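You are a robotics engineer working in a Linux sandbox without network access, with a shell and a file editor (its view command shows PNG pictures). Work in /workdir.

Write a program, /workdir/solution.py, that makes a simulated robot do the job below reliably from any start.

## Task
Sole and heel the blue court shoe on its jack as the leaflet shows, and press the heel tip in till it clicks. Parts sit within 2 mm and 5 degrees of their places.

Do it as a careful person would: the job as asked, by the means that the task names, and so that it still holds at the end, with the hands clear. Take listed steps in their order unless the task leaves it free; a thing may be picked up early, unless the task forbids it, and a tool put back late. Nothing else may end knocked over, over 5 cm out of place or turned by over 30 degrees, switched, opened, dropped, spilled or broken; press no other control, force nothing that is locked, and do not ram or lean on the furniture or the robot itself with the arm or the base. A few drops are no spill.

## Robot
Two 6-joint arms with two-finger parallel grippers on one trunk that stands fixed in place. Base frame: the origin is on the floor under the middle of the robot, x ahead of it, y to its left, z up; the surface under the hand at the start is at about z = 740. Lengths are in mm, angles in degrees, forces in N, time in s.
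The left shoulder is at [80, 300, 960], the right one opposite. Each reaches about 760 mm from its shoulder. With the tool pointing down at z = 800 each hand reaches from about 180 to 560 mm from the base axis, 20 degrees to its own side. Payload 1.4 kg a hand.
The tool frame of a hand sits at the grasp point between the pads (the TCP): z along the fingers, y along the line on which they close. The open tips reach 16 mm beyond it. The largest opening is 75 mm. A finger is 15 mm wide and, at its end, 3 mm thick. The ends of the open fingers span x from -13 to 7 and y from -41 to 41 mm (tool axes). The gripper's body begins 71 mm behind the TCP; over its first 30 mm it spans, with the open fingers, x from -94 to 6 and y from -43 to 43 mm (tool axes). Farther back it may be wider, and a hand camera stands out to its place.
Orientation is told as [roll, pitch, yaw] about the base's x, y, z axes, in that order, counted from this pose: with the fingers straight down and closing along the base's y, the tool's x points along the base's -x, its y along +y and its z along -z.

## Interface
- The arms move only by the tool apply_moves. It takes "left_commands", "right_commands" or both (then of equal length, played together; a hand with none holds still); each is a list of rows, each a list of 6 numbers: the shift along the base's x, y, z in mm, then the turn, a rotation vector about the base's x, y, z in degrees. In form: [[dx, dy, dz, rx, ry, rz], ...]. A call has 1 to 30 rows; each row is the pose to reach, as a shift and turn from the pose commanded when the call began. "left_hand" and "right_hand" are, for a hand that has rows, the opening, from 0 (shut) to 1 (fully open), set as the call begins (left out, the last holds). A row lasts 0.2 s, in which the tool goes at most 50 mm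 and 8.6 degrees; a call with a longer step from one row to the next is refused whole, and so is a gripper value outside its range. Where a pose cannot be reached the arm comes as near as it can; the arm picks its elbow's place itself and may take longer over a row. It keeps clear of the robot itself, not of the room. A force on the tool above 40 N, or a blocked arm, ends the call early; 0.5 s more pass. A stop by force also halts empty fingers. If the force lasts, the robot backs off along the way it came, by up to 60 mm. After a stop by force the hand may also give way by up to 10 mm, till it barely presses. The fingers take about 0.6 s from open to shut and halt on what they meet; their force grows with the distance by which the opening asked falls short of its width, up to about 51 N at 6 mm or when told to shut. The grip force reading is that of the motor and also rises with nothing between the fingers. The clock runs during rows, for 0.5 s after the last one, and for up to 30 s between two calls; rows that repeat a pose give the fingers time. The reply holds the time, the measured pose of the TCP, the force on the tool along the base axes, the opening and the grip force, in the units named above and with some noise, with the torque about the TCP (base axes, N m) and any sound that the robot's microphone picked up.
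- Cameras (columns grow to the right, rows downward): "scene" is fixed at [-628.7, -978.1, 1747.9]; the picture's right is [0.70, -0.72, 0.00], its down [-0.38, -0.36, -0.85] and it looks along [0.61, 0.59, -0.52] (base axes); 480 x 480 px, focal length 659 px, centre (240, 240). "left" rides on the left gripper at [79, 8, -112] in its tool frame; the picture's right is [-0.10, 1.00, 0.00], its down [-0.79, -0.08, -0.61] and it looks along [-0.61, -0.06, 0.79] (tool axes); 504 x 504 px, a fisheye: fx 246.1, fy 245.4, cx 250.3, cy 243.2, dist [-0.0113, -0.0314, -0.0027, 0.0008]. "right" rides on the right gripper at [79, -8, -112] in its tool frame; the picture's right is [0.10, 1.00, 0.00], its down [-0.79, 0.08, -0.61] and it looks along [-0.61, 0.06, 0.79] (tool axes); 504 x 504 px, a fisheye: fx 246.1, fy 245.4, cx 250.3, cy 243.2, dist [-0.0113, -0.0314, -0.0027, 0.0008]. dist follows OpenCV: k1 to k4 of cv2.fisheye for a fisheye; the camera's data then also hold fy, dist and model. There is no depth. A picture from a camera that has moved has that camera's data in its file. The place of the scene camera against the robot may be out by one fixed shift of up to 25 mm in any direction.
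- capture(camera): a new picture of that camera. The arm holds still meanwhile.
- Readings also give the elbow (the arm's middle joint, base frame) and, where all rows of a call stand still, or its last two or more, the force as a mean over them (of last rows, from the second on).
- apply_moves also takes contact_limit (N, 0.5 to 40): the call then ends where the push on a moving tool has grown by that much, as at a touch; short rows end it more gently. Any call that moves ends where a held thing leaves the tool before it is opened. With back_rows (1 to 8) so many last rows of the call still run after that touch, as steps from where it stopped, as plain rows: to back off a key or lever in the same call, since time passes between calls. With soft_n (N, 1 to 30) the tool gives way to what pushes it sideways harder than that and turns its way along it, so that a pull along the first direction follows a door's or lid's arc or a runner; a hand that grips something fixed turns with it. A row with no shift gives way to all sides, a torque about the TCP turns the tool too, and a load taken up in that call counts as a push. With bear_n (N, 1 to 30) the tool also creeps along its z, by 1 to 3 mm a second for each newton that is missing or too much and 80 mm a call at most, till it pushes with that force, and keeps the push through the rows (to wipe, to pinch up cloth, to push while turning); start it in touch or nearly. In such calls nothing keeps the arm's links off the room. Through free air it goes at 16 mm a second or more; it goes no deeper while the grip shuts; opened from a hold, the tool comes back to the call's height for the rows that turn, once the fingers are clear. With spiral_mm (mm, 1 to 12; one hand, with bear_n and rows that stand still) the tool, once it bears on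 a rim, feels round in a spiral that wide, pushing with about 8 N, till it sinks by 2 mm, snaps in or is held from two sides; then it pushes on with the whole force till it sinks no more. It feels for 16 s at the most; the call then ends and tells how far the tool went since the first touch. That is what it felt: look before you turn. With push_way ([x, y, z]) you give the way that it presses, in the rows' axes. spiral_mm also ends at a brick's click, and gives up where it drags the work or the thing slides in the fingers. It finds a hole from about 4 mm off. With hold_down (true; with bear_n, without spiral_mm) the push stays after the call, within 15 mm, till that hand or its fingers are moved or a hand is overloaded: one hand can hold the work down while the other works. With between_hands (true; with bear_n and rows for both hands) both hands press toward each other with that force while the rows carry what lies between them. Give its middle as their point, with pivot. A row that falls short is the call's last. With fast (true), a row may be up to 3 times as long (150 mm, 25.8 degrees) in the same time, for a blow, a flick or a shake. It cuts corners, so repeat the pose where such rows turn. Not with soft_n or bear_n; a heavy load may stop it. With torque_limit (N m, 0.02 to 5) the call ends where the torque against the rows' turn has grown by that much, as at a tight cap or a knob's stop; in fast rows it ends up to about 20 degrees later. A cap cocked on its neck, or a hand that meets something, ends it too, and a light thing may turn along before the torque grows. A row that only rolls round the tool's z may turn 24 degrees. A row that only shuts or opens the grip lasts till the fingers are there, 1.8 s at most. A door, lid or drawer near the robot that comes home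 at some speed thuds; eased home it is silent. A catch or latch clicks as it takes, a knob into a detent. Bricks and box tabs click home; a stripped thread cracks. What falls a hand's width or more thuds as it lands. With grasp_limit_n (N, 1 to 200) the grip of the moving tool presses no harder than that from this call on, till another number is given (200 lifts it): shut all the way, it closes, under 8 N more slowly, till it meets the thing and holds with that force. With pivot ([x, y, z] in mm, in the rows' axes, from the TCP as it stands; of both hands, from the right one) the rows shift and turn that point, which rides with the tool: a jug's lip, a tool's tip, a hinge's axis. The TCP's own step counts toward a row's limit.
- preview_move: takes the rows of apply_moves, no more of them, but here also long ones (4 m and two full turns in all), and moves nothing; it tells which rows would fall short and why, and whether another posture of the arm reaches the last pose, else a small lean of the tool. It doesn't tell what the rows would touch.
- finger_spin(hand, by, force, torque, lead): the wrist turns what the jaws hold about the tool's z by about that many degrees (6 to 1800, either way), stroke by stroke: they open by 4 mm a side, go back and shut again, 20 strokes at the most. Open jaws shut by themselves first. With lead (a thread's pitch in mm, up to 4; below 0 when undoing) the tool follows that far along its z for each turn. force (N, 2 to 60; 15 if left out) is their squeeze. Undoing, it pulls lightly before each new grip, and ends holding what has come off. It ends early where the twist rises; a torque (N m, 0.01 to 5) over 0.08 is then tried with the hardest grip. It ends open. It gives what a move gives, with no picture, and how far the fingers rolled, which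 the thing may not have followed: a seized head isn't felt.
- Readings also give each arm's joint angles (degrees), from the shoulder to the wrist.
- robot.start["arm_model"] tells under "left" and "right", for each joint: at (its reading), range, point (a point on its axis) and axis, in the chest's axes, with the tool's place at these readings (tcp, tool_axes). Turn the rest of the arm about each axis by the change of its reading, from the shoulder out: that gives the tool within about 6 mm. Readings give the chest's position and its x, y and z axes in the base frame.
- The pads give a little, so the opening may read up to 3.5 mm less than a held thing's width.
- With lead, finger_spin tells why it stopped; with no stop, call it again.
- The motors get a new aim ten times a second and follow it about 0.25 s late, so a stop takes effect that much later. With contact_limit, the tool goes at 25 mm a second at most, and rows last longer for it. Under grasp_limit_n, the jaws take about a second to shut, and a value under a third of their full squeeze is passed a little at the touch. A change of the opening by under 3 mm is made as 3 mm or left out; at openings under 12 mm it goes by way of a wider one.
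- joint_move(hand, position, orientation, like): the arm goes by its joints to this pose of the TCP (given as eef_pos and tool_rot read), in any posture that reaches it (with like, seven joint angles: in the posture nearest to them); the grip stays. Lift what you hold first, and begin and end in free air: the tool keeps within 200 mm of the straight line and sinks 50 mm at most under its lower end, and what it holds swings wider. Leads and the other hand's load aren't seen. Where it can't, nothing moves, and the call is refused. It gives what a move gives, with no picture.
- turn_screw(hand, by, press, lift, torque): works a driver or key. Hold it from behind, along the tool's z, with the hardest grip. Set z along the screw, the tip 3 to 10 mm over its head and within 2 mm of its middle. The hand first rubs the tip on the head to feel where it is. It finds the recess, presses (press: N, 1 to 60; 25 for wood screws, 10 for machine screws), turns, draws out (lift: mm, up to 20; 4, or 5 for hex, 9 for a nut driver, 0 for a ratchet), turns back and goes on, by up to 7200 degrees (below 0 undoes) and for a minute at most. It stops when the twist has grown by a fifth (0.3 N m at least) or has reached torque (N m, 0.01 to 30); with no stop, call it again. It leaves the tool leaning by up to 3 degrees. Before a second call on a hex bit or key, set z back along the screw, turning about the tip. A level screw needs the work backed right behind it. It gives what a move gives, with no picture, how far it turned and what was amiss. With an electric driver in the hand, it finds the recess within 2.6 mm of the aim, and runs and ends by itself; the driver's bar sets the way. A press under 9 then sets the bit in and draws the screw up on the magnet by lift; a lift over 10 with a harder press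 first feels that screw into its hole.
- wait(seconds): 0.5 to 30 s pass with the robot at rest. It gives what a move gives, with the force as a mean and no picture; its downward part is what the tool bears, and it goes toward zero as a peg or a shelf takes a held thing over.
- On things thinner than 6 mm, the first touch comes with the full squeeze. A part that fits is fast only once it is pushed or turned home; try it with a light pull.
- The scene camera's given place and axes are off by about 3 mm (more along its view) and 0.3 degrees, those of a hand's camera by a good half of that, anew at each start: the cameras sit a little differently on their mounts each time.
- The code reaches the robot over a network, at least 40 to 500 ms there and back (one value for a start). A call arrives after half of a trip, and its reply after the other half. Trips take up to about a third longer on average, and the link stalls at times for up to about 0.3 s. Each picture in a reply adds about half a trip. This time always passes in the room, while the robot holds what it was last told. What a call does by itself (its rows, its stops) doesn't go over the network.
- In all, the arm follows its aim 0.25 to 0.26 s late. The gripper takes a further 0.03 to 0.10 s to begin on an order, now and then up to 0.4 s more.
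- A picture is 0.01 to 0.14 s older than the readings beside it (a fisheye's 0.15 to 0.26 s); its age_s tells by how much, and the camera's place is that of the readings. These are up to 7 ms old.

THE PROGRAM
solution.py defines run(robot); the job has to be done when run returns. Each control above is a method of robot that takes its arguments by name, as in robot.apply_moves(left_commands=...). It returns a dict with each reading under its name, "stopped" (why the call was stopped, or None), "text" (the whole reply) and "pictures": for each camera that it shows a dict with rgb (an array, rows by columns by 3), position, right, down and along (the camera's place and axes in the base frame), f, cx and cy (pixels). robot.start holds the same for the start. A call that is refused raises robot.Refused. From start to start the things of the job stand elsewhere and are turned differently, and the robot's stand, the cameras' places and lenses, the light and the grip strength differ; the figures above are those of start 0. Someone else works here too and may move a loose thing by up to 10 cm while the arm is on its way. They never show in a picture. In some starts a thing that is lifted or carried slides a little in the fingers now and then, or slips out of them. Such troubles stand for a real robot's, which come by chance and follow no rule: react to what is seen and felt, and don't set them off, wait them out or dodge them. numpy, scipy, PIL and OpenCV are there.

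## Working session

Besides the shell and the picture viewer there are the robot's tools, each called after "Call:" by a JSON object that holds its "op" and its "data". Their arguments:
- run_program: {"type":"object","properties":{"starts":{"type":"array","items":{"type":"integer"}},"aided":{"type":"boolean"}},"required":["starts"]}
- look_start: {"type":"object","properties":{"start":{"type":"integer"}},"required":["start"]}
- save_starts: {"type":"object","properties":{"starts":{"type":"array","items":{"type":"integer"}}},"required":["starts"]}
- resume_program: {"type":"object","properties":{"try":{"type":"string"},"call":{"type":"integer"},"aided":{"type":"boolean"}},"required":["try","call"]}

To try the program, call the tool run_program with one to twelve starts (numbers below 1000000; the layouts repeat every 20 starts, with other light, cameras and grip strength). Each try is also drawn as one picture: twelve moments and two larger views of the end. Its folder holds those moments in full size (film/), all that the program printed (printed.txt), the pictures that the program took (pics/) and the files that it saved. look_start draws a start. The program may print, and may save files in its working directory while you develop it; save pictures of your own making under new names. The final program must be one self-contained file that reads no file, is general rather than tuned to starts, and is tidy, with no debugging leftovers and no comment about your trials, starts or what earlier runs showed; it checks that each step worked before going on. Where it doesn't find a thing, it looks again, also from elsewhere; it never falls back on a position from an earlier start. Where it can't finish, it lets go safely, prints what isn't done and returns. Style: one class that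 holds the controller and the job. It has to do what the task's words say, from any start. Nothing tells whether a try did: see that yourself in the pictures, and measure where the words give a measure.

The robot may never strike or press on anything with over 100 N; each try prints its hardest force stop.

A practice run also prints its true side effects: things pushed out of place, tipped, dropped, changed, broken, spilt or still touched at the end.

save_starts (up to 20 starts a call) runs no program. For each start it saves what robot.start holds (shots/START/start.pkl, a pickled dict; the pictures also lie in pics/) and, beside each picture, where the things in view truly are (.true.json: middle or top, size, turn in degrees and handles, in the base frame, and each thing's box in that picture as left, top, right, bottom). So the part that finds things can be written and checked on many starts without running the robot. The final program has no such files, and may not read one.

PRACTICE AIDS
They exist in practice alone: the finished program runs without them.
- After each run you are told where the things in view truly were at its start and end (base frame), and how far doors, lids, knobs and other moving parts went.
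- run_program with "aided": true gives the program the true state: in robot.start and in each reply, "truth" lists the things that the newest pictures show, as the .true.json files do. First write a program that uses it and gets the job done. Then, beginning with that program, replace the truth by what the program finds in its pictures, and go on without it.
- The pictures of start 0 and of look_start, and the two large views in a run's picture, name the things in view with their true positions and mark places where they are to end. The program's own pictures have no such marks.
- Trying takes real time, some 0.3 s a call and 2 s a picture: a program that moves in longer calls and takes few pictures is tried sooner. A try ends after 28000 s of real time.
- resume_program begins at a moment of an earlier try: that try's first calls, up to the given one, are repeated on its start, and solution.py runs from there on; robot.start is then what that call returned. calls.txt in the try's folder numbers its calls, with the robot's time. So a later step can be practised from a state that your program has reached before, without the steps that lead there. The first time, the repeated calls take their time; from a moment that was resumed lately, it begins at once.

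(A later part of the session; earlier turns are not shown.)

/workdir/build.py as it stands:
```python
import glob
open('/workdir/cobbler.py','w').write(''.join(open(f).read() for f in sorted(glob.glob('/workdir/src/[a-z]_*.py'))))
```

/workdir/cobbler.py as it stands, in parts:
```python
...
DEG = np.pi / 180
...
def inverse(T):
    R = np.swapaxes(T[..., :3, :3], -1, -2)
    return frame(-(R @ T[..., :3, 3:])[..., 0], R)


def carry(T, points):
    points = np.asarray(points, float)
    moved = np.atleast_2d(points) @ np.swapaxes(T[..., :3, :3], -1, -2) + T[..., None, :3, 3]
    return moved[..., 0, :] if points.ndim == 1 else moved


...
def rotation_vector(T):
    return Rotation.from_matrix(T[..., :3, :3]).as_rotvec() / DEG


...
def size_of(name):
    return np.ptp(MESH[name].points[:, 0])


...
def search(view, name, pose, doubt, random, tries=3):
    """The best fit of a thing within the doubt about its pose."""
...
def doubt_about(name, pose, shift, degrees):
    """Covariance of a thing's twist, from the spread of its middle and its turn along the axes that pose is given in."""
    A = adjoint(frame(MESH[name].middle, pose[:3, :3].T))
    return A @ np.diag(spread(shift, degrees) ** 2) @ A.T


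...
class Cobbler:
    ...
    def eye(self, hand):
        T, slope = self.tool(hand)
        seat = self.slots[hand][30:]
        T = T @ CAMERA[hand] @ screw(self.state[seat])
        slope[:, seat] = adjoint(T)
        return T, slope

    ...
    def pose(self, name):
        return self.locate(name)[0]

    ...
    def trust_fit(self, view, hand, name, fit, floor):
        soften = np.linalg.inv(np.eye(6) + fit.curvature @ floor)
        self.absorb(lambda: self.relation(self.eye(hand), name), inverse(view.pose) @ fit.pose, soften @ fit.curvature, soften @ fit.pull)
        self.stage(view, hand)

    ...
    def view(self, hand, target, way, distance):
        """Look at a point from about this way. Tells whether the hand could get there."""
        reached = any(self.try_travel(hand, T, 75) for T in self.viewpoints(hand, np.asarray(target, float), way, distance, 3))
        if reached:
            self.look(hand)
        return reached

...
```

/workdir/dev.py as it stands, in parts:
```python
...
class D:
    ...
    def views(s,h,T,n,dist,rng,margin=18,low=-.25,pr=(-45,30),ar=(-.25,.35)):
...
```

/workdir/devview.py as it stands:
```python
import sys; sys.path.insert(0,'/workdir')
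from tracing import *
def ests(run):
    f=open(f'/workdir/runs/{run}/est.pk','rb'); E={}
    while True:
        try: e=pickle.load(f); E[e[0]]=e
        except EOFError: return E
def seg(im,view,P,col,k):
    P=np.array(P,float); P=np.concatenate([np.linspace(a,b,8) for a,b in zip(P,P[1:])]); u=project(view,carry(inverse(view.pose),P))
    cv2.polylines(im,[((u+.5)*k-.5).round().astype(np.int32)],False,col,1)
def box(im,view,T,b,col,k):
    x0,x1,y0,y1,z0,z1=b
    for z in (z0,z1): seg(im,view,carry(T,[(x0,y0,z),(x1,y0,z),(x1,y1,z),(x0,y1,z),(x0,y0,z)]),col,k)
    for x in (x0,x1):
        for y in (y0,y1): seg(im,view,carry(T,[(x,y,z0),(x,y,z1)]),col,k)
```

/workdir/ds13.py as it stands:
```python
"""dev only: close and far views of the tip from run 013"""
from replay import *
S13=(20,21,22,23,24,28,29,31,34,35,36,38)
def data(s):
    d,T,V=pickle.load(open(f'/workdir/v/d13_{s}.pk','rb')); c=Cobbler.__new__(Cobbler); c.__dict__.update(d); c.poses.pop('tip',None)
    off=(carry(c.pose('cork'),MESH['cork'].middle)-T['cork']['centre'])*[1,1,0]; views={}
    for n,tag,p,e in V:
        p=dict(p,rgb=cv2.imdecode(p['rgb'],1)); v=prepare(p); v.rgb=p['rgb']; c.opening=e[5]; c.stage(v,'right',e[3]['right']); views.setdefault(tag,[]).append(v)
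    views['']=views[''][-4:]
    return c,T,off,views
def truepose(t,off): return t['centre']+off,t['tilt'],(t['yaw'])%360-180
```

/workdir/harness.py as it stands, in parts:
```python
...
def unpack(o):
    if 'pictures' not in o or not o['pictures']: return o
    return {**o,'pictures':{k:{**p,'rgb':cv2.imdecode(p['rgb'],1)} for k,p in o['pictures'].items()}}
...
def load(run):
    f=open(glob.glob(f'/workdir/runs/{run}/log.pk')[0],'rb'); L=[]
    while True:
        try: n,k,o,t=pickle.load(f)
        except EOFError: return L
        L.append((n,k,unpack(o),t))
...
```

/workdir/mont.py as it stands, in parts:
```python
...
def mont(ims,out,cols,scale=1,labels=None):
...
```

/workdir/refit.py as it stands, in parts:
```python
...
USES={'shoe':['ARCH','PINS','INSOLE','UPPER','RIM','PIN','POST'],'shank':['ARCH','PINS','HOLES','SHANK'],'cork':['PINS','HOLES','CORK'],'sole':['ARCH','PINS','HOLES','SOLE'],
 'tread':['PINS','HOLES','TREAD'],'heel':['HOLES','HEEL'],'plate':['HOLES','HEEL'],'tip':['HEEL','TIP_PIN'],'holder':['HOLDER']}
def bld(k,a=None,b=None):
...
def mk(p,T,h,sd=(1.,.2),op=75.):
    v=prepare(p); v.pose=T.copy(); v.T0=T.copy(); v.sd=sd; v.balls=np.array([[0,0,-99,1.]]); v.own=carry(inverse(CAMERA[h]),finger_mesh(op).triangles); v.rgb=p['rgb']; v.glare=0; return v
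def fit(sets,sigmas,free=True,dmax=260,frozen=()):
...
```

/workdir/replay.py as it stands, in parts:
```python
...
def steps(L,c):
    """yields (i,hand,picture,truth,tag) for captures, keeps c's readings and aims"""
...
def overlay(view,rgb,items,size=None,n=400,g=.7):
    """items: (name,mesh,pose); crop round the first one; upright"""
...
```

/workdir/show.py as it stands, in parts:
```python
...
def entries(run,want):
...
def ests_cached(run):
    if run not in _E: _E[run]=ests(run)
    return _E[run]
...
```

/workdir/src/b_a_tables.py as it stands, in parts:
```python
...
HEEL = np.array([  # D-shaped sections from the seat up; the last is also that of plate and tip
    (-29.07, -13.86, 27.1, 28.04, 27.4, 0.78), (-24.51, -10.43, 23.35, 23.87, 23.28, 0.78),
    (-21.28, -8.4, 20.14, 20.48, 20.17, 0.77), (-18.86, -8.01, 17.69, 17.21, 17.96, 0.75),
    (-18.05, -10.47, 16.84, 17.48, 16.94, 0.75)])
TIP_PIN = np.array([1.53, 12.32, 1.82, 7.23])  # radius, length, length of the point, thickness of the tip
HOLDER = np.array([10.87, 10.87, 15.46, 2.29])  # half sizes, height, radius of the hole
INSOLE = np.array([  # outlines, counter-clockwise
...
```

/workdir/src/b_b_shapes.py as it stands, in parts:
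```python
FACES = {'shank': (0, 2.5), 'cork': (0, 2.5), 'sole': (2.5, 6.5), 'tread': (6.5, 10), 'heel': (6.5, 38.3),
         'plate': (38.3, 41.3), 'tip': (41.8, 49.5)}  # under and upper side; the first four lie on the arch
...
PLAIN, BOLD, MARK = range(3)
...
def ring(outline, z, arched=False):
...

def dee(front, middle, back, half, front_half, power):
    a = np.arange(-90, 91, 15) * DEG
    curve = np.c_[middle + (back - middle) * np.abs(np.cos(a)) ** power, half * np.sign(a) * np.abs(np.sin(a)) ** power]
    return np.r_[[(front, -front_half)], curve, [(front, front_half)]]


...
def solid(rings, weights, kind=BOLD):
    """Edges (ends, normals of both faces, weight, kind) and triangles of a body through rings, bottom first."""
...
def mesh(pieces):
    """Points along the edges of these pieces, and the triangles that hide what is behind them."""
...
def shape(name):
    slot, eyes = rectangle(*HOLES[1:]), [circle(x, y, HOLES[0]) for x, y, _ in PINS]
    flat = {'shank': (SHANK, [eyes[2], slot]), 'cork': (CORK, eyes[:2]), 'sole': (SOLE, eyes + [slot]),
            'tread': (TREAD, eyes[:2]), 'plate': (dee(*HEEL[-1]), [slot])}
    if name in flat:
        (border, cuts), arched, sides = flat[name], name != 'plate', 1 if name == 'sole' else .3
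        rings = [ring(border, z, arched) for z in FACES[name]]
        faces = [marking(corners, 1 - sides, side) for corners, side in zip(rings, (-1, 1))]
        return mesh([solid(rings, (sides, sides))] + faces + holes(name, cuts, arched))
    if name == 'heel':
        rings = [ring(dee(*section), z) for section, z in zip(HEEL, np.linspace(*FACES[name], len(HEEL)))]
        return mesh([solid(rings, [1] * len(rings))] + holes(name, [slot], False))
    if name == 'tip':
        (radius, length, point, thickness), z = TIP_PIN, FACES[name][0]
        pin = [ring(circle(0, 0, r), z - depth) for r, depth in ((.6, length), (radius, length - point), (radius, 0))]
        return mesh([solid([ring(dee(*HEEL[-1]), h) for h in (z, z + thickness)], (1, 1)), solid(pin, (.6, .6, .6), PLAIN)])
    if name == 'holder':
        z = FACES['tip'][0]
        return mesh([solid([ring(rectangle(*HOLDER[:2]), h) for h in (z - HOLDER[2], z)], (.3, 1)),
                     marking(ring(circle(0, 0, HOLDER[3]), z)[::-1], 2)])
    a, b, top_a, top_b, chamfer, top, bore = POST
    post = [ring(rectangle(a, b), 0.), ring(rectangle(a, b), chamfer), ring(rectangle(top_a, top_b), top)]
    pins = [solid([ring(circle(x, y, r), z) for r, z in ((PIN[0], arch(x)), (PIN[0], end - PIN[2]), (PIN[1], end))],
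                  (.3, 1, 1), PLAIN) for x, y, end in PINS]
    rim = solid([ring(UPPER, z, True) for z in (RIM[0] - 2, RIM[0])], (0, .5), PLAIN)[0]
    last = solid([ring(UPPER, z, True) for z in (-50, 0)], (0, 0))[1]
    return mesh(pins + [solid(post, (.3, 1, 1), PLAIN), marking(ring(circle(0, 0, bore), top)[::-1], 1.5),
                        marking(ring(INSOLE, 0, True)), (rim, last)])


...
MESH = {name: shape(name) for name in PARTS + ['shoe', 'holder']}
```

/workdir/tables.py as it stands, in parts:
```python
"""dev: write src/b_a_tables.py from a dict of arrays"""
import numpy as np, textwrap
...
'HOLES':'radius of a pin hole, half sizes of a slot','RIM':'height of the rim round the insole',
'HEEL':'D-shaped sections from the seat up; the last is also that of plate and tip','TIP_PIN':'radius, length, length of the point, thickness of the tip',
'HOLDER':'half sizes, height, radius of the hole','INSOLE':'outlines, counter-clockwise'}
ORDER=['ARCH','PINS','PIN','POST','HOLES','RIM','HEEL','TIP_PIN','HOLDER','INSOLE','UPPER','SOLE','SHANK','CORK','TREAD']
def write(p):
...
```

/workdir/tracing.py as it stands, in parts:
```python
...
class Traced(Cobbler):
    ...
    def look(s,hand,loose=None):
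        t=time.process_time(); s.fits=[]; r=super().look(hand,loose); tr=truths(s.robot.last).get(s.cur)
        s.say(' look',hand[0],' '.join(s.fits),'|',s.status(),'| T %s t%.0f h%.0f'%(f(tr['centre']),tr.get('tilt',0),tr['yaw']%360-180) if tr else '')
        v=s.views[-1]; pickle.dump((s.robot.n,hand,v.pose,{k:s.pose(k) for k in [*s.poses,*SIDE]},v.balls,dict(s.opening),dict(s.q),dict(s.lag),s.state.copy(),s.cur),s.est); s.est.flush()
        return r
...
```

View /workdir/v/a.png

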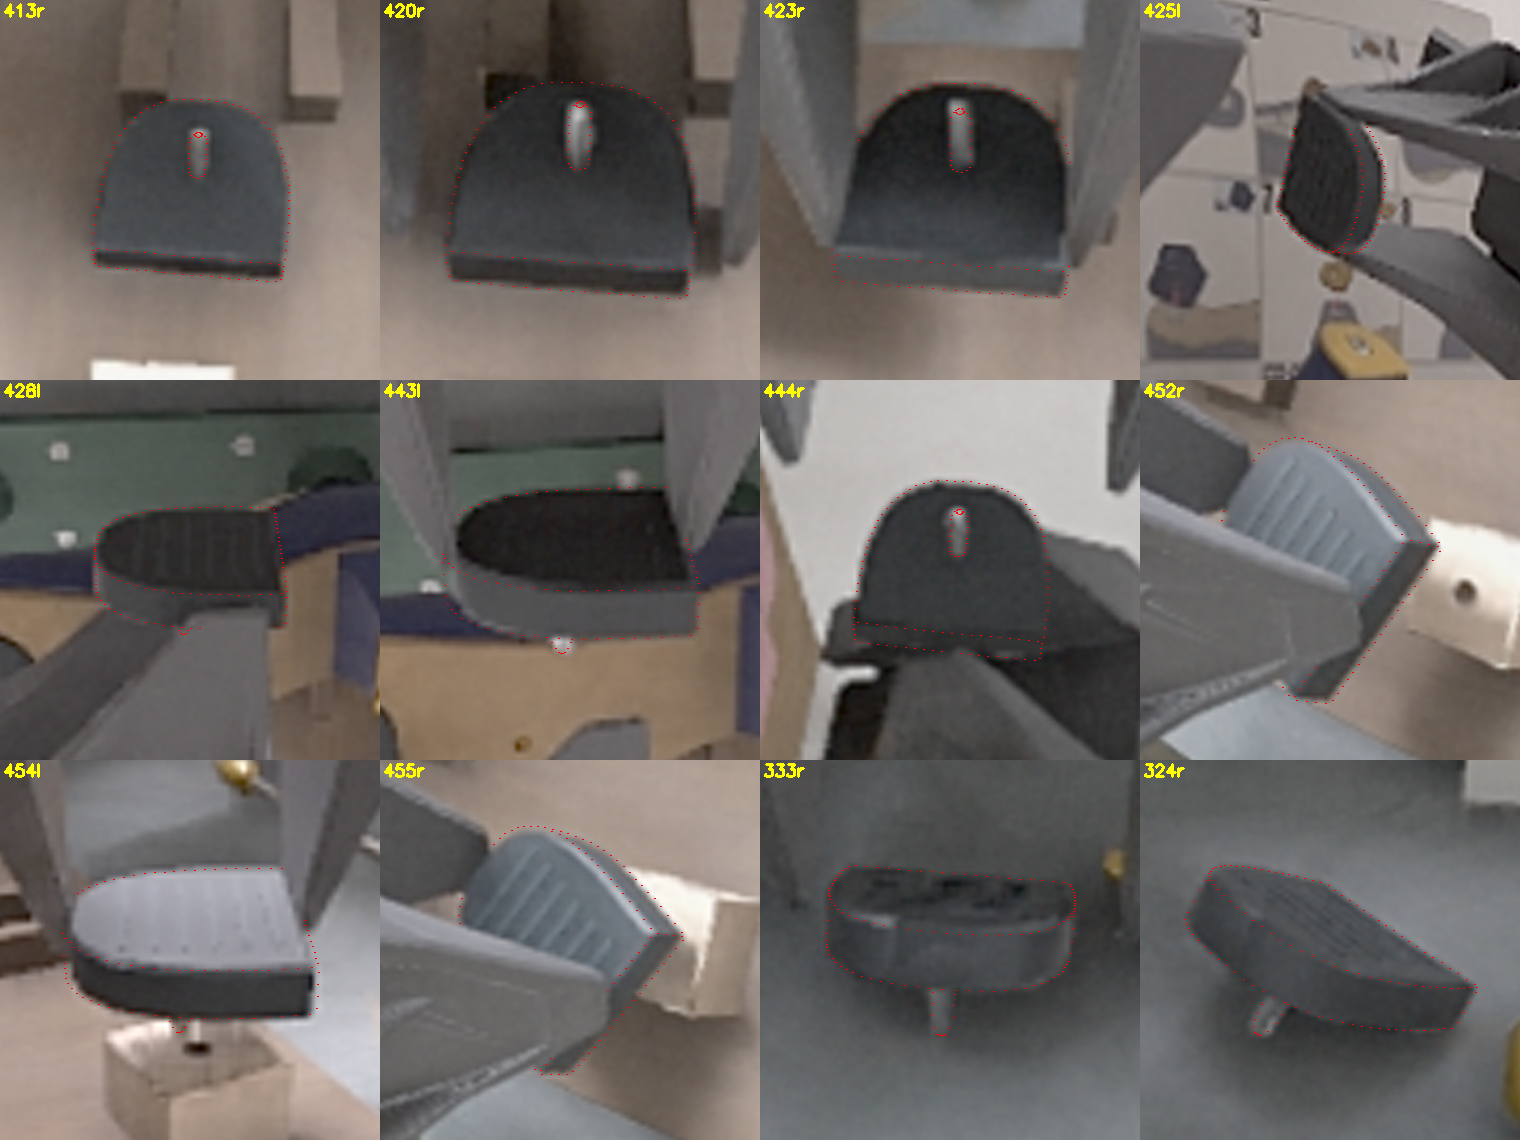

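```bash
cd /workdir; python3 - <<'E'
def sub(p,a,b):
    s=open(p).read(); assert s.count(a)==1,(p,a,s.count(a)); open(p,'w').write(s.replace(a,b))
sub('src/b_a_tables.py',"TIP_PIN = np.array([1.53, 12.32, 1.82, 7.23])  # radius, length, length of the point, thickness of the tip\n",
 "TIP = np.array([-17.7, -10.47, 16.7, 17.2, 16.7, 0.75, 7.5, 0.3, 1, 1])\nTIP_PIN = np.array([1.53, 12.32, 1.82])\n")
sub('src/b_b_shapes.py',"def dee(front, middle, back, half, front_half, power):\n    a = np.arange(-90, 91, 15) * DEG\n",
 "def dee(front, middle, back, half, front_half, power, inset=0):\n    a, front, back, half, front_half = np.arange(-90, 91, 15) * DEG, front + inset, back - inset, half - inset, front_half - inset\n")
sub('src/b_b_shapes.py',"(radius, length, point, thickness), z = TIP_PIN, FACES[name][0]","(radius, length, point), (thickness, taper, bevel, drop), z = TIP_PIN, TIP[6:], FACES[name][0]")
sub('src/b_b_shapes.py',"        return mesh([solid([ring(dee(*HEEL[-1]), h) for h in (z, z + thickness)], (1, 1)), solid(pin, (.6, .6, .6), PLAIN)])",
 "        rings = [ring(dee(*TIP[:6], inset), z + h) for inset, h in ((0, 0), (taper, thickness - drop), (taper + bevel, thickness))]\n        return mesh([solid(rings, (1, 1, 1)), solid(pin, (1, 1, 1), PLAIN)])")
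sub('tables.py',"'HEEL':'D-shaped sections from the seat up; the last is also that of plate and tip','TIP_PIN':'radius, length, length of the point, thickness of the tip',",
 "'HEEL':'D-shaped sections from the seat up','PLATE':'its D-shaped section','TIP':'its D-shaped section, thickness, taper, width and height of the bevel','TIP_PIN':'radius, length, length of the point',")
sub('tables.py',"'HEEL','TIP_PIN','HOLDER'","'HEEL','PLATE','TIP','TIP_PIN','HOLDER'")
sub('src/b_a_tables.py',"TIP = np.array(","PLATE = np.array([-18.05, -10.47, 16.84, 17.48, 16.94, 0.75])\nTIP = np.array(")
sub('src/b_b_shapes.py',"'plate': (dee(*HEEL[-1]), [slot])","'plate': (dee(*PLATE), [slot])")
sub('refit.py',"'plate':['HOLES','HEEL'],'tip':['HEEL','TIP_PIN']","'plate':['HOLES','PLATE'],'tip':['TIP','TIP_PIN']")
E
python3 build.py; cat > /tmp/r2.py <<'E'
import sys; sys.path.insert(0,'/workdir')
from refit import *
from show import entries,ests_cached
from ds13 import *
def collect():
    sets=[]
    for run,groups in (('015_start17',((312,333),(394,420),(272,284),(227,236))),('015_start4',((408,423),(461,488),(520,534),(369,377),(310,318))),('015_start0',((293,317),(487,660),(251,260),(216,224)))):
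        E=ests_cached(run)
        for a,b in groups:
            ns=[n for n in E if a<=n<=b]; ns=ns[::len(ns)//14+1]; O=entries(run,ns); last=E[ns[-1]][3]
            if E[ns[0]][-1]!='tip':
                k=E[ns[0]][-1]; ns=[n for n in ns if np.abs(E[n][3][k][:3,3]-E[ns[0]][3][k][:3,3]).max()<3]; last=E[ns[-1]][3]
            P={k:T for k,T in last.items() if k in('tip','holder','plate','heel')}
            if a==487: P={k:last['shoe'] for k in('tip','plate','heel')}
            sets.append(([(O[n]['pictures'][E[n][1]],E[n][2],E[n][1],E[n][5][E[n][1]]) for n in ns],P))
    for s in S13:
        d,T,V=pickle.load(open(f'/workdir/v/d13_{s}.pk','rb')); P={k:d['poses'][k] for k in('holder','plate','heel') if k in d['poses']}; P['tip']=pickle.load(open(f'/workdir/v/tip{s}.pk','rb'))
        sets.append(([(dict(p,rgb=cv2.imdecode(p['rgb'],1)),e[2],'right',75.) for n,tag,p,e in V if tag],P))
    return sets
if not os.path.exists('v/dstip.pk'): pickle.dump(collect(),open('v/dstip.pk','wb'))
sets=[([mk(p,T,h,(.7,.15),op) for p,T,h,op in V],P) for V,P in pickle.load(open('v/dstip.pk','rb'))]
print([len(V) for V,P in sets])
fz=('ARCH','PINS','PIN','POST','RIM','HOLES')
fit(sets,[2,1.5],False,200); fit(sets,[1.5,1.5,1.2]+[1]*5,dmax=200,frozen=fz)
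for k in ('HEEL','PLATE','TIP','TIP_PIN','HOLDER'): print(k,getattr(cb,k).round(2).tolist())
print('glare',[np.round(np.median([v.glare for v in V]),2) for V,P in sets])
pickle.dump(({k:getattr(cb,k) for k in tables.ORDER},[([v.pose for v in V],P) for V,P in sets]),open('v/refit2.pkl','wb'))
ims=[]
for i,j in ((0,-1),(0,-2),(1,-1),(1,-4),(4,-1),(4,1),(5,-1),(6,-1),(6,1),(9,-1),(10,2),(10,5)):
    V,P=sets[i]; ims.append(overlay(V[j],V[j].rgb,[('tip',cb.MESH['tip'],P['tip'])],90,380))
mont(ims,'v/a.png',4)
E
time python3 /tmp/r2.py
```

```text
[11, 7, 5, 4, 8, 7, 8, 4, 4, 13, 13, 4, 4, 5, 5, 8, 8, 8, 8, 8, 8, 8, 5, 8, 8]
2 heel 0.83 plate 0.82 tip 0.56 holder 0.86
1.5 heel 0.86 plate 0.83 tip 0.70 holder 0.86
1.5 heel 0.87 plate 0.84 tip 0.74 holder 0.86
1.5 heel 0.87 plate 0.84 tip 0.79 holder 0.87
1.2 heel 0.88 plate 0.84 tip 0.79 holder 0.87
1 heel 0.88 plate 0.84 tip 0.79 holder 0.87
1 heel 0.88 plate 0.84 tip 0.79 holder 0.87
1 heel 0.88 plate 0.84 tip 0.79 holder 0.87
1 heel 0.88 plate 0.85 tip 0.79 holder 0.87
1 heel 0.88 plate 0.85 tip 0.79 holder 0.87
HEEL [[-28.94, -13.8, 27.09, 28.04, 27.36, 0.78], [-24.54, -10.52, 22.97, 23.92, 23.3, 0.86], [-21.23, -8.45, 19.67, 21.01, 20.11, 0.82], [-18.84, -7.61, 17.0, 16.84, 17.91, 0.67], [-17.97, -10.29, 16.77, 17.46, 16.89, 0.75]]
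PLATE [-18.24, -10.07, 16.78, 17.48, 17.08, 0.76]
TIP [-18.09, -10.0, 16.66, 17.42, 16.94, 0.76, 7.89, -0.03, 0.81, 1.06]
TIP_PIN [1.54, 11.98, 0.95]
HOLDER [10.92, 10.93, 15.25, 2.36]
glare [np.float64(-0.02), np.float64(0.03), np.float64(-0.03), np.float64(-0.06), np.float64(-0.08), np.float64(-0.06), np.float64(-0.15), np.float64(-0.03), np.float64(-0.08), np.float64(-0.04), np.float64(-0.13), np.float64(-0.02), np.float64(0.0), np.float64(-0.16), np.float64(-0.01), np.float64(-0.08), np.float64(-0.13), np.float64(-0.06), np.float64(-0.06), np.float64(-0.0), np.float64(-0.06), np.float64(-0.02), np.float64(-0.09), np.float64(0.05), np.float64(-0.05)]
real	0m19.390s
user	0m17.437s
sys	0m1.926s
```

View /workdir/v/a.png

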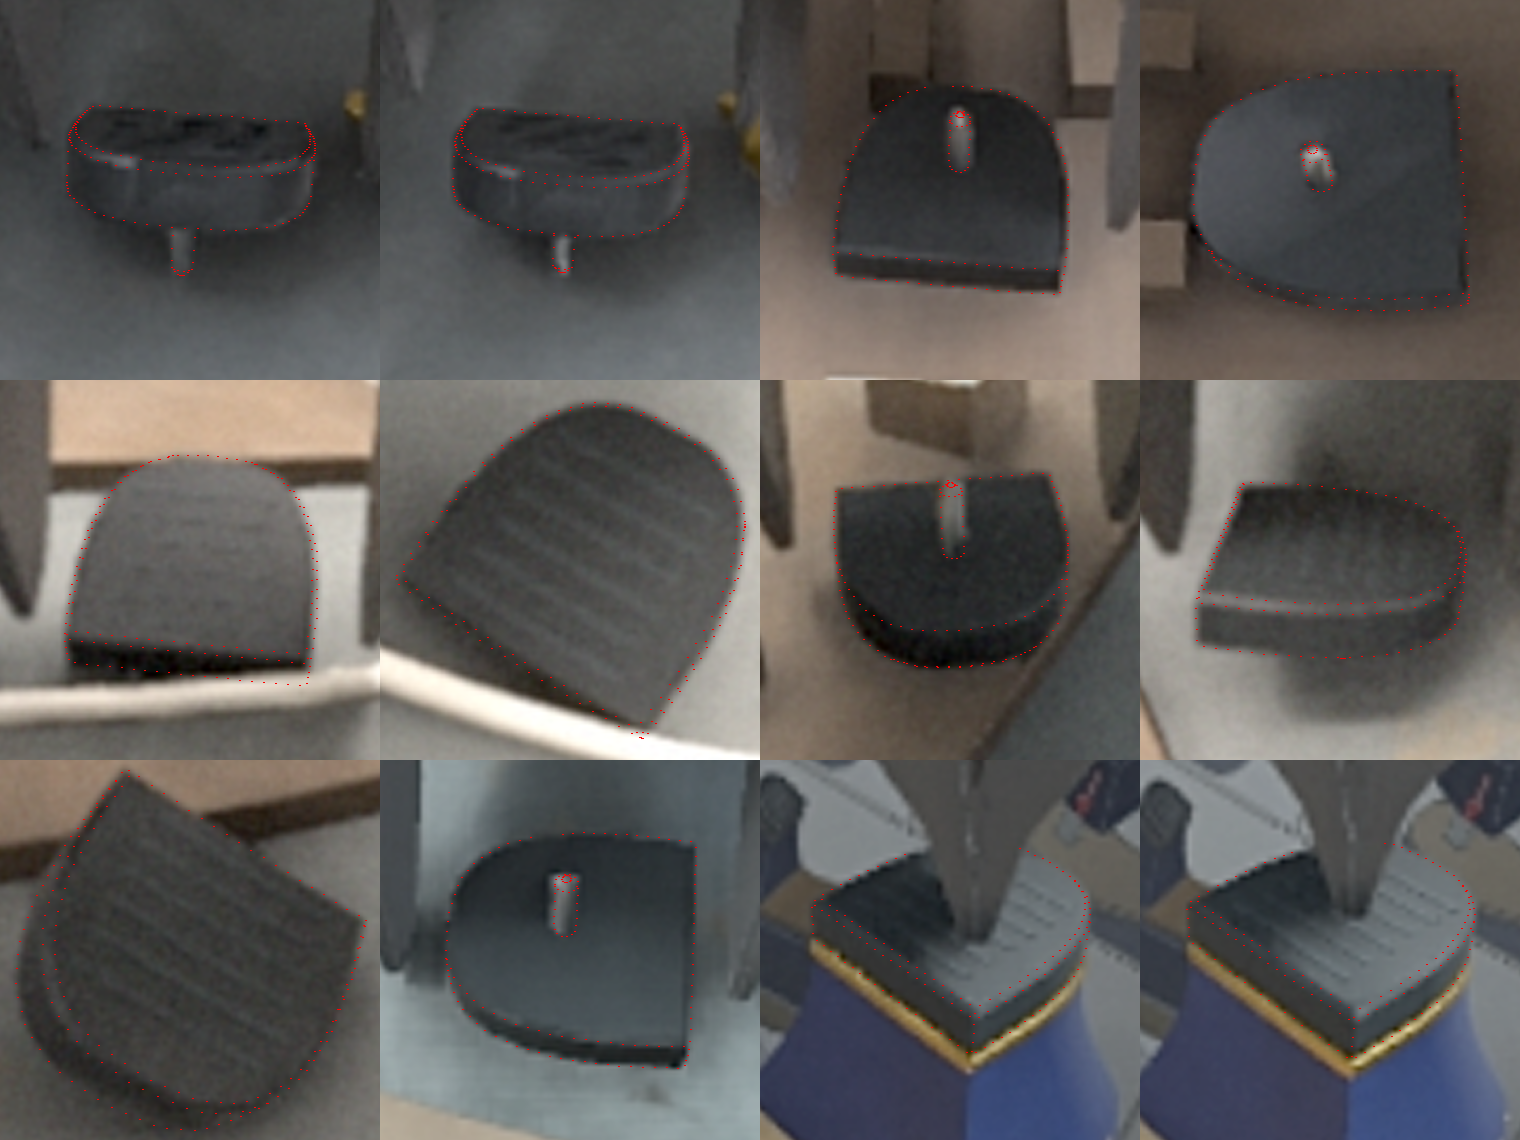

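```bash
cd /workdir; cat > sub.py <<'E'
def sub(p,a,b):
    p=p if '/' in p or p.endswith('.py') else __import__('glob').glob(f'/workdir/src/{p}_*.py')[0]
    s=open(p).read(); assert s.count(a)==1,(p,a,s.count(a)); open(p,'w').write(s.replace(a,b))
E
python3 - <<'E'
from sub import sub
sub('b_a',"PLATE = np.array([-18.05, -10.47, 16.84, 17.48, 16.94, 0.75])\nTIP = np.array([-17.7, -10.47, 16.7, 17.2, 16.7, 0.75, 7.5, 0.3, 1, 1])\nTIP_PIN = np.array([1.53, 12.32, 1.82])\n",
 "TIP_PIN = np.array([1.54, 12, 1])  # radius, length, length of the point\nTIP_BEVEL = .95\n")
sub('b_a',"(-18.05, -10.47, 16.84, 17.48, 16.94, 0.75)])","(-18.1, -10.1, 16.72, 17.45, 16.96, 0.76)])")
sub('b_a',"[10.87, 10.87, 15.46, 2.29]","[10.9, 10.9, 15.3, 2.34]")
sub('b_b',"(radius, length, point), (thickness, taper, bevel, drop), z = TIP_PIN, TIP[6:], FACES[name][0]","(radius, length, point), (z, top) = TIP_PIN, FACES[name]")
sub('b_b',"[ring(dee(*TIP[:6], inset), z + h) for inset, h in ((0, 0), (taper, thickness - drop), (taper + bevel, thickness))]","[ring(dee(*HEEL[-1], inset), h) for inset, h in ((0, z), (0, top - TIP_BEVEL), (TIP_BEVEL, top))]")
sub('b_b',"dee(*PLATE)","dee(*HEEL[-1])")
sub('b_b',"'tip': (41.8, 49.5)","'tip': (41.8, 49.7)")
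sub('b_b',"solid(pin, (1, 1, 1), PLAIN)","solid(pin, (1, 2, 2), PLAIN)")
sub('d_b',"(12.3,))}","(12,))}")
sub('e_a',"""        pose, doubt = view.pose @ T, slope @ self.doubt @ slope.T
        fit = search(view, name, pose, doubt, self.random, 2)
""","""        pose, floor = view.pose @ T, doubt_about(name, np.eye(4), .12, 25 / size_of(name))
        depth = carry(T, MESH[name].middle) @ T[:3, :3] * .5 / size_of(name)
        floor[:3, :3] += np.outer(depth, depth)
        doubt = slope @ self.doubt @ slope.T + floor
        fit = search(view, name, pose, doubt, self.random, 2)
""")
sub('e_a',"self.trust_fit(view, hand, name, fit, doubt_about(name, np.eye(4), .12, 25 / size_of(name)))","self.trust_fit(view, hand, name, fit, floor)")
sub('e_a',"        if loose and fit.points > 12:\n","        if loose and fit.points > 12 and self.holder_of.get(name, hand) == hand:\n")
E
python3 build.py; cat > reest.py <<'E'
"""dev only: rerun the estimator from a checkpoint over logged calls: reest.py RUN n0 n1"""
import sys; sys.path.insert(0,'/workdir')
from show import *
class Feed:
    n=0; last={}
    class Refused(Exception): pass
    def capture(s,camera): return s.last
def reest(run,n0,n1,out=sys.stdout,keep=()):
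    c=Traced.__new__(Traced); c.__dict__.update(pickle.load(open(f'/workdir/runs/{run}/state{n0}.pk','rb'))); c.robot=Feed(); c.out=out; c.est=open('/dev/null','wb'); c.views=[]
    fh=open(f'/workdir/runs/{run}/log.pk','rb'); p=f'/workdir/runs/{run}/first.txt'; K={}
    for i in range(int(open(p).read()) if os.path.exists(p) else 0,n1+1):
        n,k,o,t=pickle.load(fh)
        if i<=n0: continue
        c.robot.n=i; c.robot.last=o=unpack(o)
        if n=='capture':
            c.look(k['camera'],c.cur)
            if i in keep: K[i]=(c.views[-1],o['pictures'][k['camera']]['rgb'],{x:c.pose(x) for x in c.poses})
        else: list(steps([(n,k,o,t)],c))
    return c,K
if __name__=='__main__':
    keep=[int(x) for x in sys.argv[4].split(',')] if len(sys.argv)>4 else ()
    c,K=reest(sys.argv[1],int(sys.argv[2]),int(sys.argv[3]),keep=keep)
    if K: mont([overlay(v,rgb,[(k,MESH[k],P[k]) for k in sys.argv[5].split(',')],110,380,.6) for v,rgb,P in K.values()],'v/a.png',4,1,list(K))
E
python3 reest.py 015_start17 336 380 | cut -c1-120| awk 'NR<9||NR%6<2';  python3 reest.py 015_start4 426 451 | cut -c1-120 | awk 'NR<6||NR%4<2'; python3 reest.py 015_start17 444 480 452,454,455,460,461,463,464,466,467 tip,holder | cut -c1-120
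```

```text
338  look r tip 0.64/71 | in [0.8 -0.3 0.3] [1 0 0] | T [348.0 -189.0 799.0] t2 h-91
341  look l tip 0.72/58 | in [0.2 -0.2 1.3] [0 -0 -0] | T [345.0 -188.0 786.0] t2 h-91
342  look r tip 0.63/71 | in [0.2 0.8 0.3] [-0 -1 -0] | T [345.0 -188.0 786.0] t2 h-91
344  look l tip 0.69/59 | in [0.2 0.6 0.5] [0 -1 -0] | T [344.0 -186.0 781.0] t2 h-92
345  look r tip 0.56/71 | in [0.2 0.6 0.4] [0 -1 -0] | T [344.0 -186.0 781.0] t2 h-92
348  look l tip 0.67/56 | in [0.0 0.6 0.8] [0 -1 -1] | T [346.0 -189.0 778.0] t1 h-96
349  look r tip! 0.48/71 | in [0.0 0.5 0.8] [0 -1 -1] | T [346.0 -189.0 778.0] t1 h-96
353  look l tip 0.71/57 | in [0.1 0.5 0.7] [0 -1 -1] | T [347.0 -190.0 779.0] t2 h-88
360  look l tip 0.72/59 | in [0.2 0.5 0.8] [0 -1 -1] | T [347.0 -181.0 774.0] t2 h-90
361  look r tip 0.57/71 | in [0.3 0.5 0.8] [0 -1 -1] | T [347.0 -181.0 774.0] t2 h-90
370  look l tip 0.66/59 | in [0.3 0.4 0.9] [0 -1 -1] | T [347.0 -181.0 781.0] t3 h-90
371  look r tip 0.60/72 | in [0.3 0.4 0.9] [0 -1 -1] | T [347.0 -181.0 781.0] t3 h-90
379  look l tip 0.83/59 | in [-1.1 -0.2 0.8] [0 -3 0] | T [348.0 -180.0 774.0] t6 h-88
380  look r tip! 0.48/73 | in [-1.2 -0.2 0.9] [0 -3 0] | T [349.0 -179.0 774.0] t6 h-88
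428  look r tip 0.62/58 | in [2.8 -0.3 -6.1] [-0 6 -1] | T [445.0 -136.0 799.0] t5 h-59
431  look l tip 0.51/53 | in [2.6 -0.1 -5.7] [0 6 -1] | T [441.0 -135.0 791.0] t4 h-59
432  look r tip 0.72/59 | in [2.8 -0.2 -5.9] [0 6 -1] | T [441.0 -135.0 791.0] t4 h-59
434  look l hol! 0.46/38 tip 0.51/53 | in [2.2 -0.1 -5.5] [0 7 -1] | T [443.0 -136.0 781.0] t2 h-59
435  look r tip 0.63/58 | in [2.8 -0.1 -5.8] [1 6 -1] | T [443.0 -136.0 781.0] t2 h-59
441  look l tip 0.81/51 | in [1.9 0.1 -3.2] [0 3 -1] | T [445.0 -134.0 774.0] t3 h-59
442  look r tip 0.74/58 | in [2.0 -0.0 -3.8] [0 4 -1] | T [445.0 -134.0 774.0] t3 h-59
447  look l tip 0.88/49 | in [1.6 0.2 -3.2] [2 5 -1] | T [445.0 -134.0 774.0] t3 h-59
448  look r tip 0.63/58 | in [1.7 0.2 -3.3] [2 4 -1] | T [445.0 -133.0 774.0] t3 h-59
447  look l tip 0.82/63 | in [-0.2 0.2 -1.4] [-0 2 -6] | T [347.0 -182.0 809.0] t6 h64
448  look r tip 0.69/27 | in [-0.1 0.2 -1.6] [0 2 -5] | T [347.0 -182.0 809.0] t6 h64
451  look l tip 0.72/62 | in [0.0 0.1 -1.7] [-0 2 -5] | T [350.0 -181.0 791.0] t4 h64
452  look r tip 0.80/54 | in [0.1 -0.1 -1.8] [-0 2 -5] | T [350.0 -181.0 791.0] t4 h64
454  look l tip 0.82/62 | in [0.1 0.0 -1.8] [-0 2 -5] | T [346.0 -182.0 779.0] t1 h62
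455  look r tip 0.67/54 | in [0.1 -0.1 -1.9] [-0 2 -5] | T [346.0 -182.0 779.0] t1 h62
466  look l tip 0.81/61 | in [0.2 0.1 -1.9] [-0 2 -5] | T [340.0 -183.0 774.0] t0 h62
467  look r tip 0.56/53 | in [0.2 0.0 -1.8] [-0 2 -5] | T [340.0 -183.0 774.0] t0 h62
478  look l tip 0.79/61 | in [0.2 0.1 -1.8] [-0 2 -5] | T [342.0 -183.0 774.0] t4 h62
479  look r tip 0.65/54 | in [0.1 -0.0 -1.6] [0 2 -4] | T [342.0 -183.0 774.0] t4 h62
```

View /workdir/v/a.png

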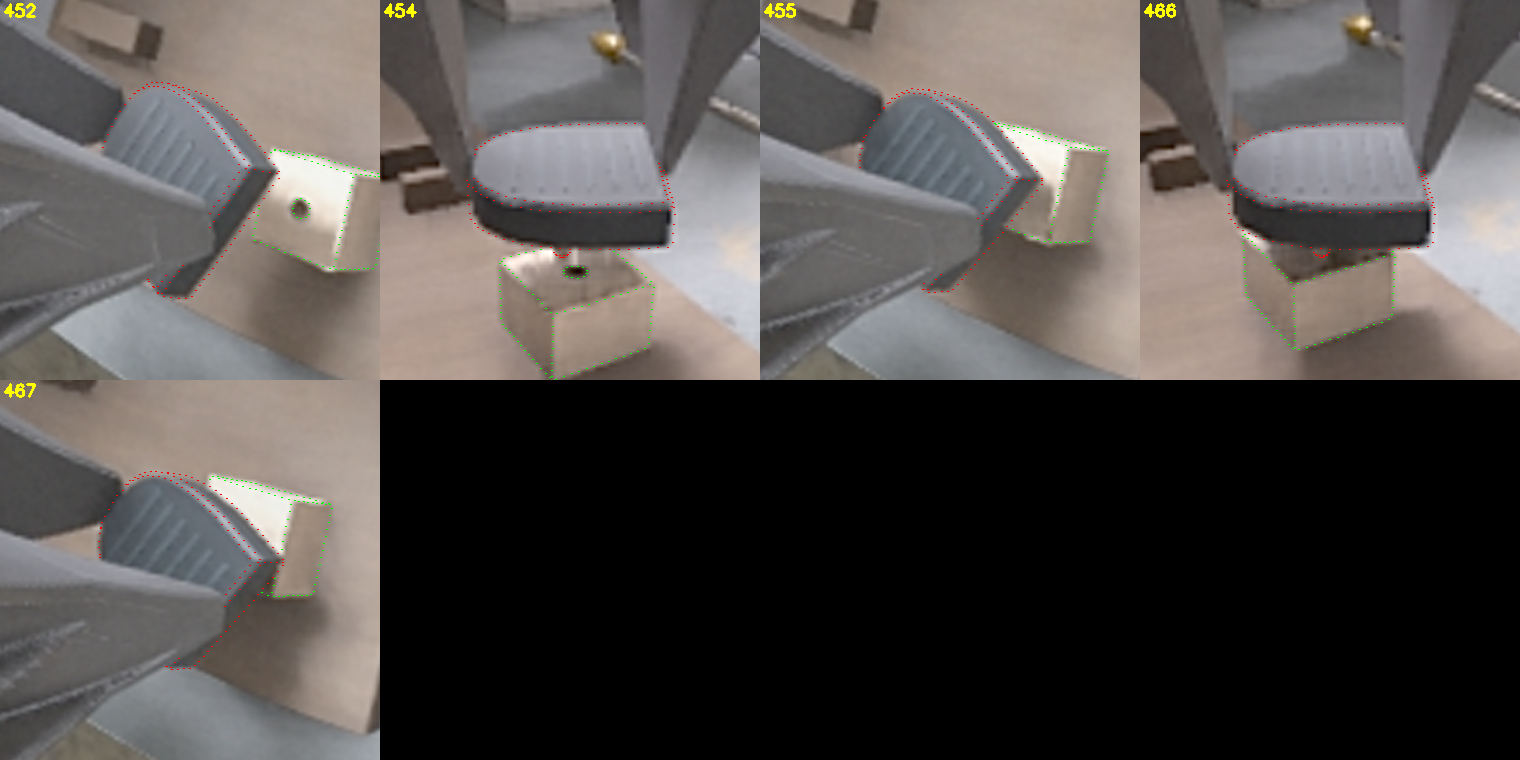

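```bash
cd /workdir; cat > /tmp/z1.py <<'E'
import sys; sys.path.insert(0,'/workdir')
from reest import *
c,K=reest('015_start17',444,480,open('/dev/null','w'),(447,451,454,478,448,452))
ims=[]
for n in (447,451,454):
    v,rgb,P=K[n]; ims.append(overlay(v,rgb,[('tip',MESH['tip'],P['tip'])],75,500,.6))
for n in (447,451,454):
    v,rgb,P=K[n]; d=doubt_about('tip',np.eye(4),3,6); F=search(v,'tip',P['tip'],d,c.random); D=inverse(P['tip'])@F.pose; print(F.quality,D[:3,3],rotation_vector(D)); ims.append(overlay(v,rgb,[('tip',MESH['tip'],F.pose)],75,500,.6))
mont(ims,'v/a.png',3)
E
python3 /tmp/z1.py
```

```text
0.841876581450145 [-0.73 -1.67 -0.74] [-0.24  0.73 -1.14]
0.7366129851887687 [-0.57 -0.87 -0.42] [-0.05  0.67 -1.03]
0.8587364010293806 [-0.18 -1.85 -0.8 ] [-0.33  0.02 -0.86]
```

View /workdir/v/a.png

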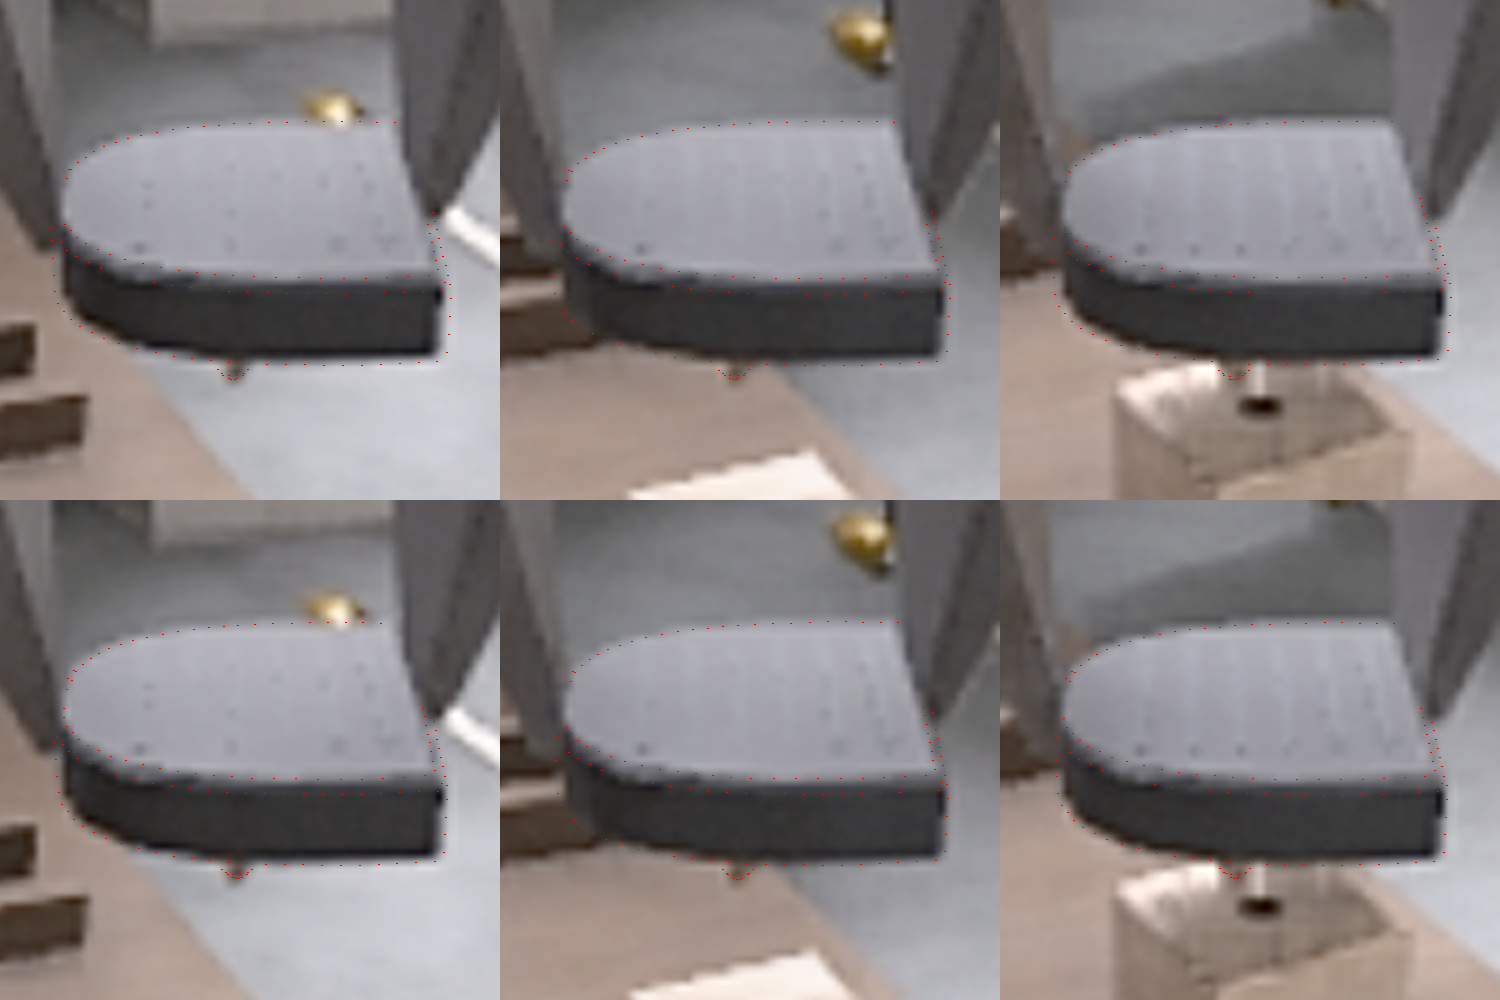

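```bash
cd /workdir; sed -n '/^455 THREAD/,/^520 /p' runs/015_start17/trace.txt | cut -c1-130 | head -60; python3 show.py 015_start17 466,467,478,479,481,482,484,485 tip,holder 110
```

```text
455 THREAD tip
456   glide l [-1.4 4.5 -1.7]
457   glide l [-3.9 5.6 -2.4]
458   glide l [-4.1 5.5 -2.3]
459   glide l [-4.7 5.6 -2.4]
460   glide l [-4.3 5.2 -2.2]
461   glide l [-4.4 5.7 -2.2]
462   glide l [-5.4 4.9 -2.5]
463   glide l [-4.6 5.0 -2.3]
464   glide l [-5.1 5.7 -2.5]
465   glide l [-4.8 4.4 -2.4]
466  look l tip 0.87/57 | in [0.7 0.5 -2.2] [-2 2 -6] | T [340.0 -183.0 774.0] t0 h62
467  look r tip 0.67/53 | in [-1.4 -1.2 -2.7] [-2 -2 -2] | T [340.0 -183.0 774.0] t0 h62
468   glide l [-5.1 5.7 -3.3]
469   glide l [-5.3 6.1 -3.4]
470   glide l [-4.6 5.5 -3.7]
471   glide l [-4.9 5.7 -3.6]
472   glide l [-4.4 5.4 -3.7]
473   glide l [-4.5 6.7 -3.6]
474   glide l [-3.9 5.6 -3.7]
475   glide l [-4.5 5.5 -4.0]
476   glide l [-4.4 5.4 -3.8]
477   glide l [-4.3 5.3 -3.5]
478  look l tip 0.76/57 | in [0.4 0.1 -1.5] [-2 1 -5] | T [342.0 -183.0 774.0] t4 h62
479  look r tip 0.80/52 | in [-1.7 -1.5 -2.1] [-1 -2 -1] | T [342.0 -183.0 774.0] t4 h62
480   glide l [-5.5 5.0 -3.3]
481   glide l [-5.6 7.3 -3.3]
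482   glide l [-5.3 6.1 -3.4]
483   glide l [-4.7 5.4 -3.3]
484   glide l [-4.1 5.1 -3.3]
485   glide l [-4.3 5.5 -3.3]
486   glide l [-4.5 5.8 -3.3]
487   glide l [-4.2 5.3 -3.4]
488   glide l [-4.4 4.9 -3.4]
489   glide l [-4.4 4.9 -3.3]
490  look l tip 0.75/57 | in [0.1 -0.3 -1.0] [-1 1 -4] | T [343.0 -184.0 774.0] t3 h61
491  look r tip 0.81/52 | in [-1.8 -1.8 -2.2] [-1 -2 -1] | T [343.0 -184.0 774.0] t3 h61
492   slide l [5.2 -4.4 -3.9] miss [-4.5 4.4 3.5] F [-2 3 2]
493  look l tip 0.75/57 | in [0.1 -0.3 -1.0] [-1 1 -4] | T [343.0 -184.0 774.0] t3 h62
494  look r tip 0.78/53 | in [-2.0 -1.6 -2.0] [-1 -2 -2] | T [343.0 -184.0 774.0] t3 h62
495   slide l [0.0 0.0 8.0] miss [0.2 3.4 3.0] F [-0 -1 0]
496  look l tip 0.62/59 | in [0.0 -0.4 -0.7] [-1 0 -4] | T [342.0 -182.0 784.0] t4 h66
497  look r tip 0.78/51 | in [0.1 -0.5 -0.9] [-0 0 -3] | T [342.0 -182.0 784.0] t4 h66
498   glide l [-5.5 5.4 -2.2]
499   glide l [-5.4 4.9 -2.2]
500   glide l [-4.9 5.3 -2.2]
501   glide l [-4.8 5.6 -2.1]
502   glide l [-4.2 6.1 -2.1]
503   glide l [-4.0 4.6 -1.8]
504   glide l [-4.1 5.0 -1.7]
505   glide l [-4.2 5.3 -1.6]
506   glide l [-4.5 5.6 -1.6]
507   glide l [-4.0 5.0 -1.7]
508  look l tip 0.85/58 | in [0.3 0.5 -1.4] [-2 1 -6] | T [342.0 -182.0 774.0] t0 h63
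509  look r tip 0.71/50 | in [-0.0 -0.3 -0.8] [-1 1 -3] | T [342.0 -183.0 774.0] t0 h63
510   glide l [-3.6 5.2 -1.7]
511   glide l [-4.0 6.5 -1.9]
512   glide l [-3.2 5.1 -1.7]
513   glide l [-4.0 4.7 -1.9]
514   glide l [-5.8 4.7 -1.8]Traceback (most recent call last):
  File "/workdir/show.py", line 25, in <module>
    v,e=view_at(run,n,O[n])
        ~~~~~~~^^^^^^^^^^^^
  File "/workdir/show.py", line 18, in view_at
    e=ests_cached(run)[n]; p=o['pictures'][e[1]]; v=prepare(p); v.rgb=p['rgb']; v.pose=e[2]; v.balls=e[4]; I=inverse(v.pose)
      ~~~~~~~~~~~~~~~~^^^
KeyError: 481
```

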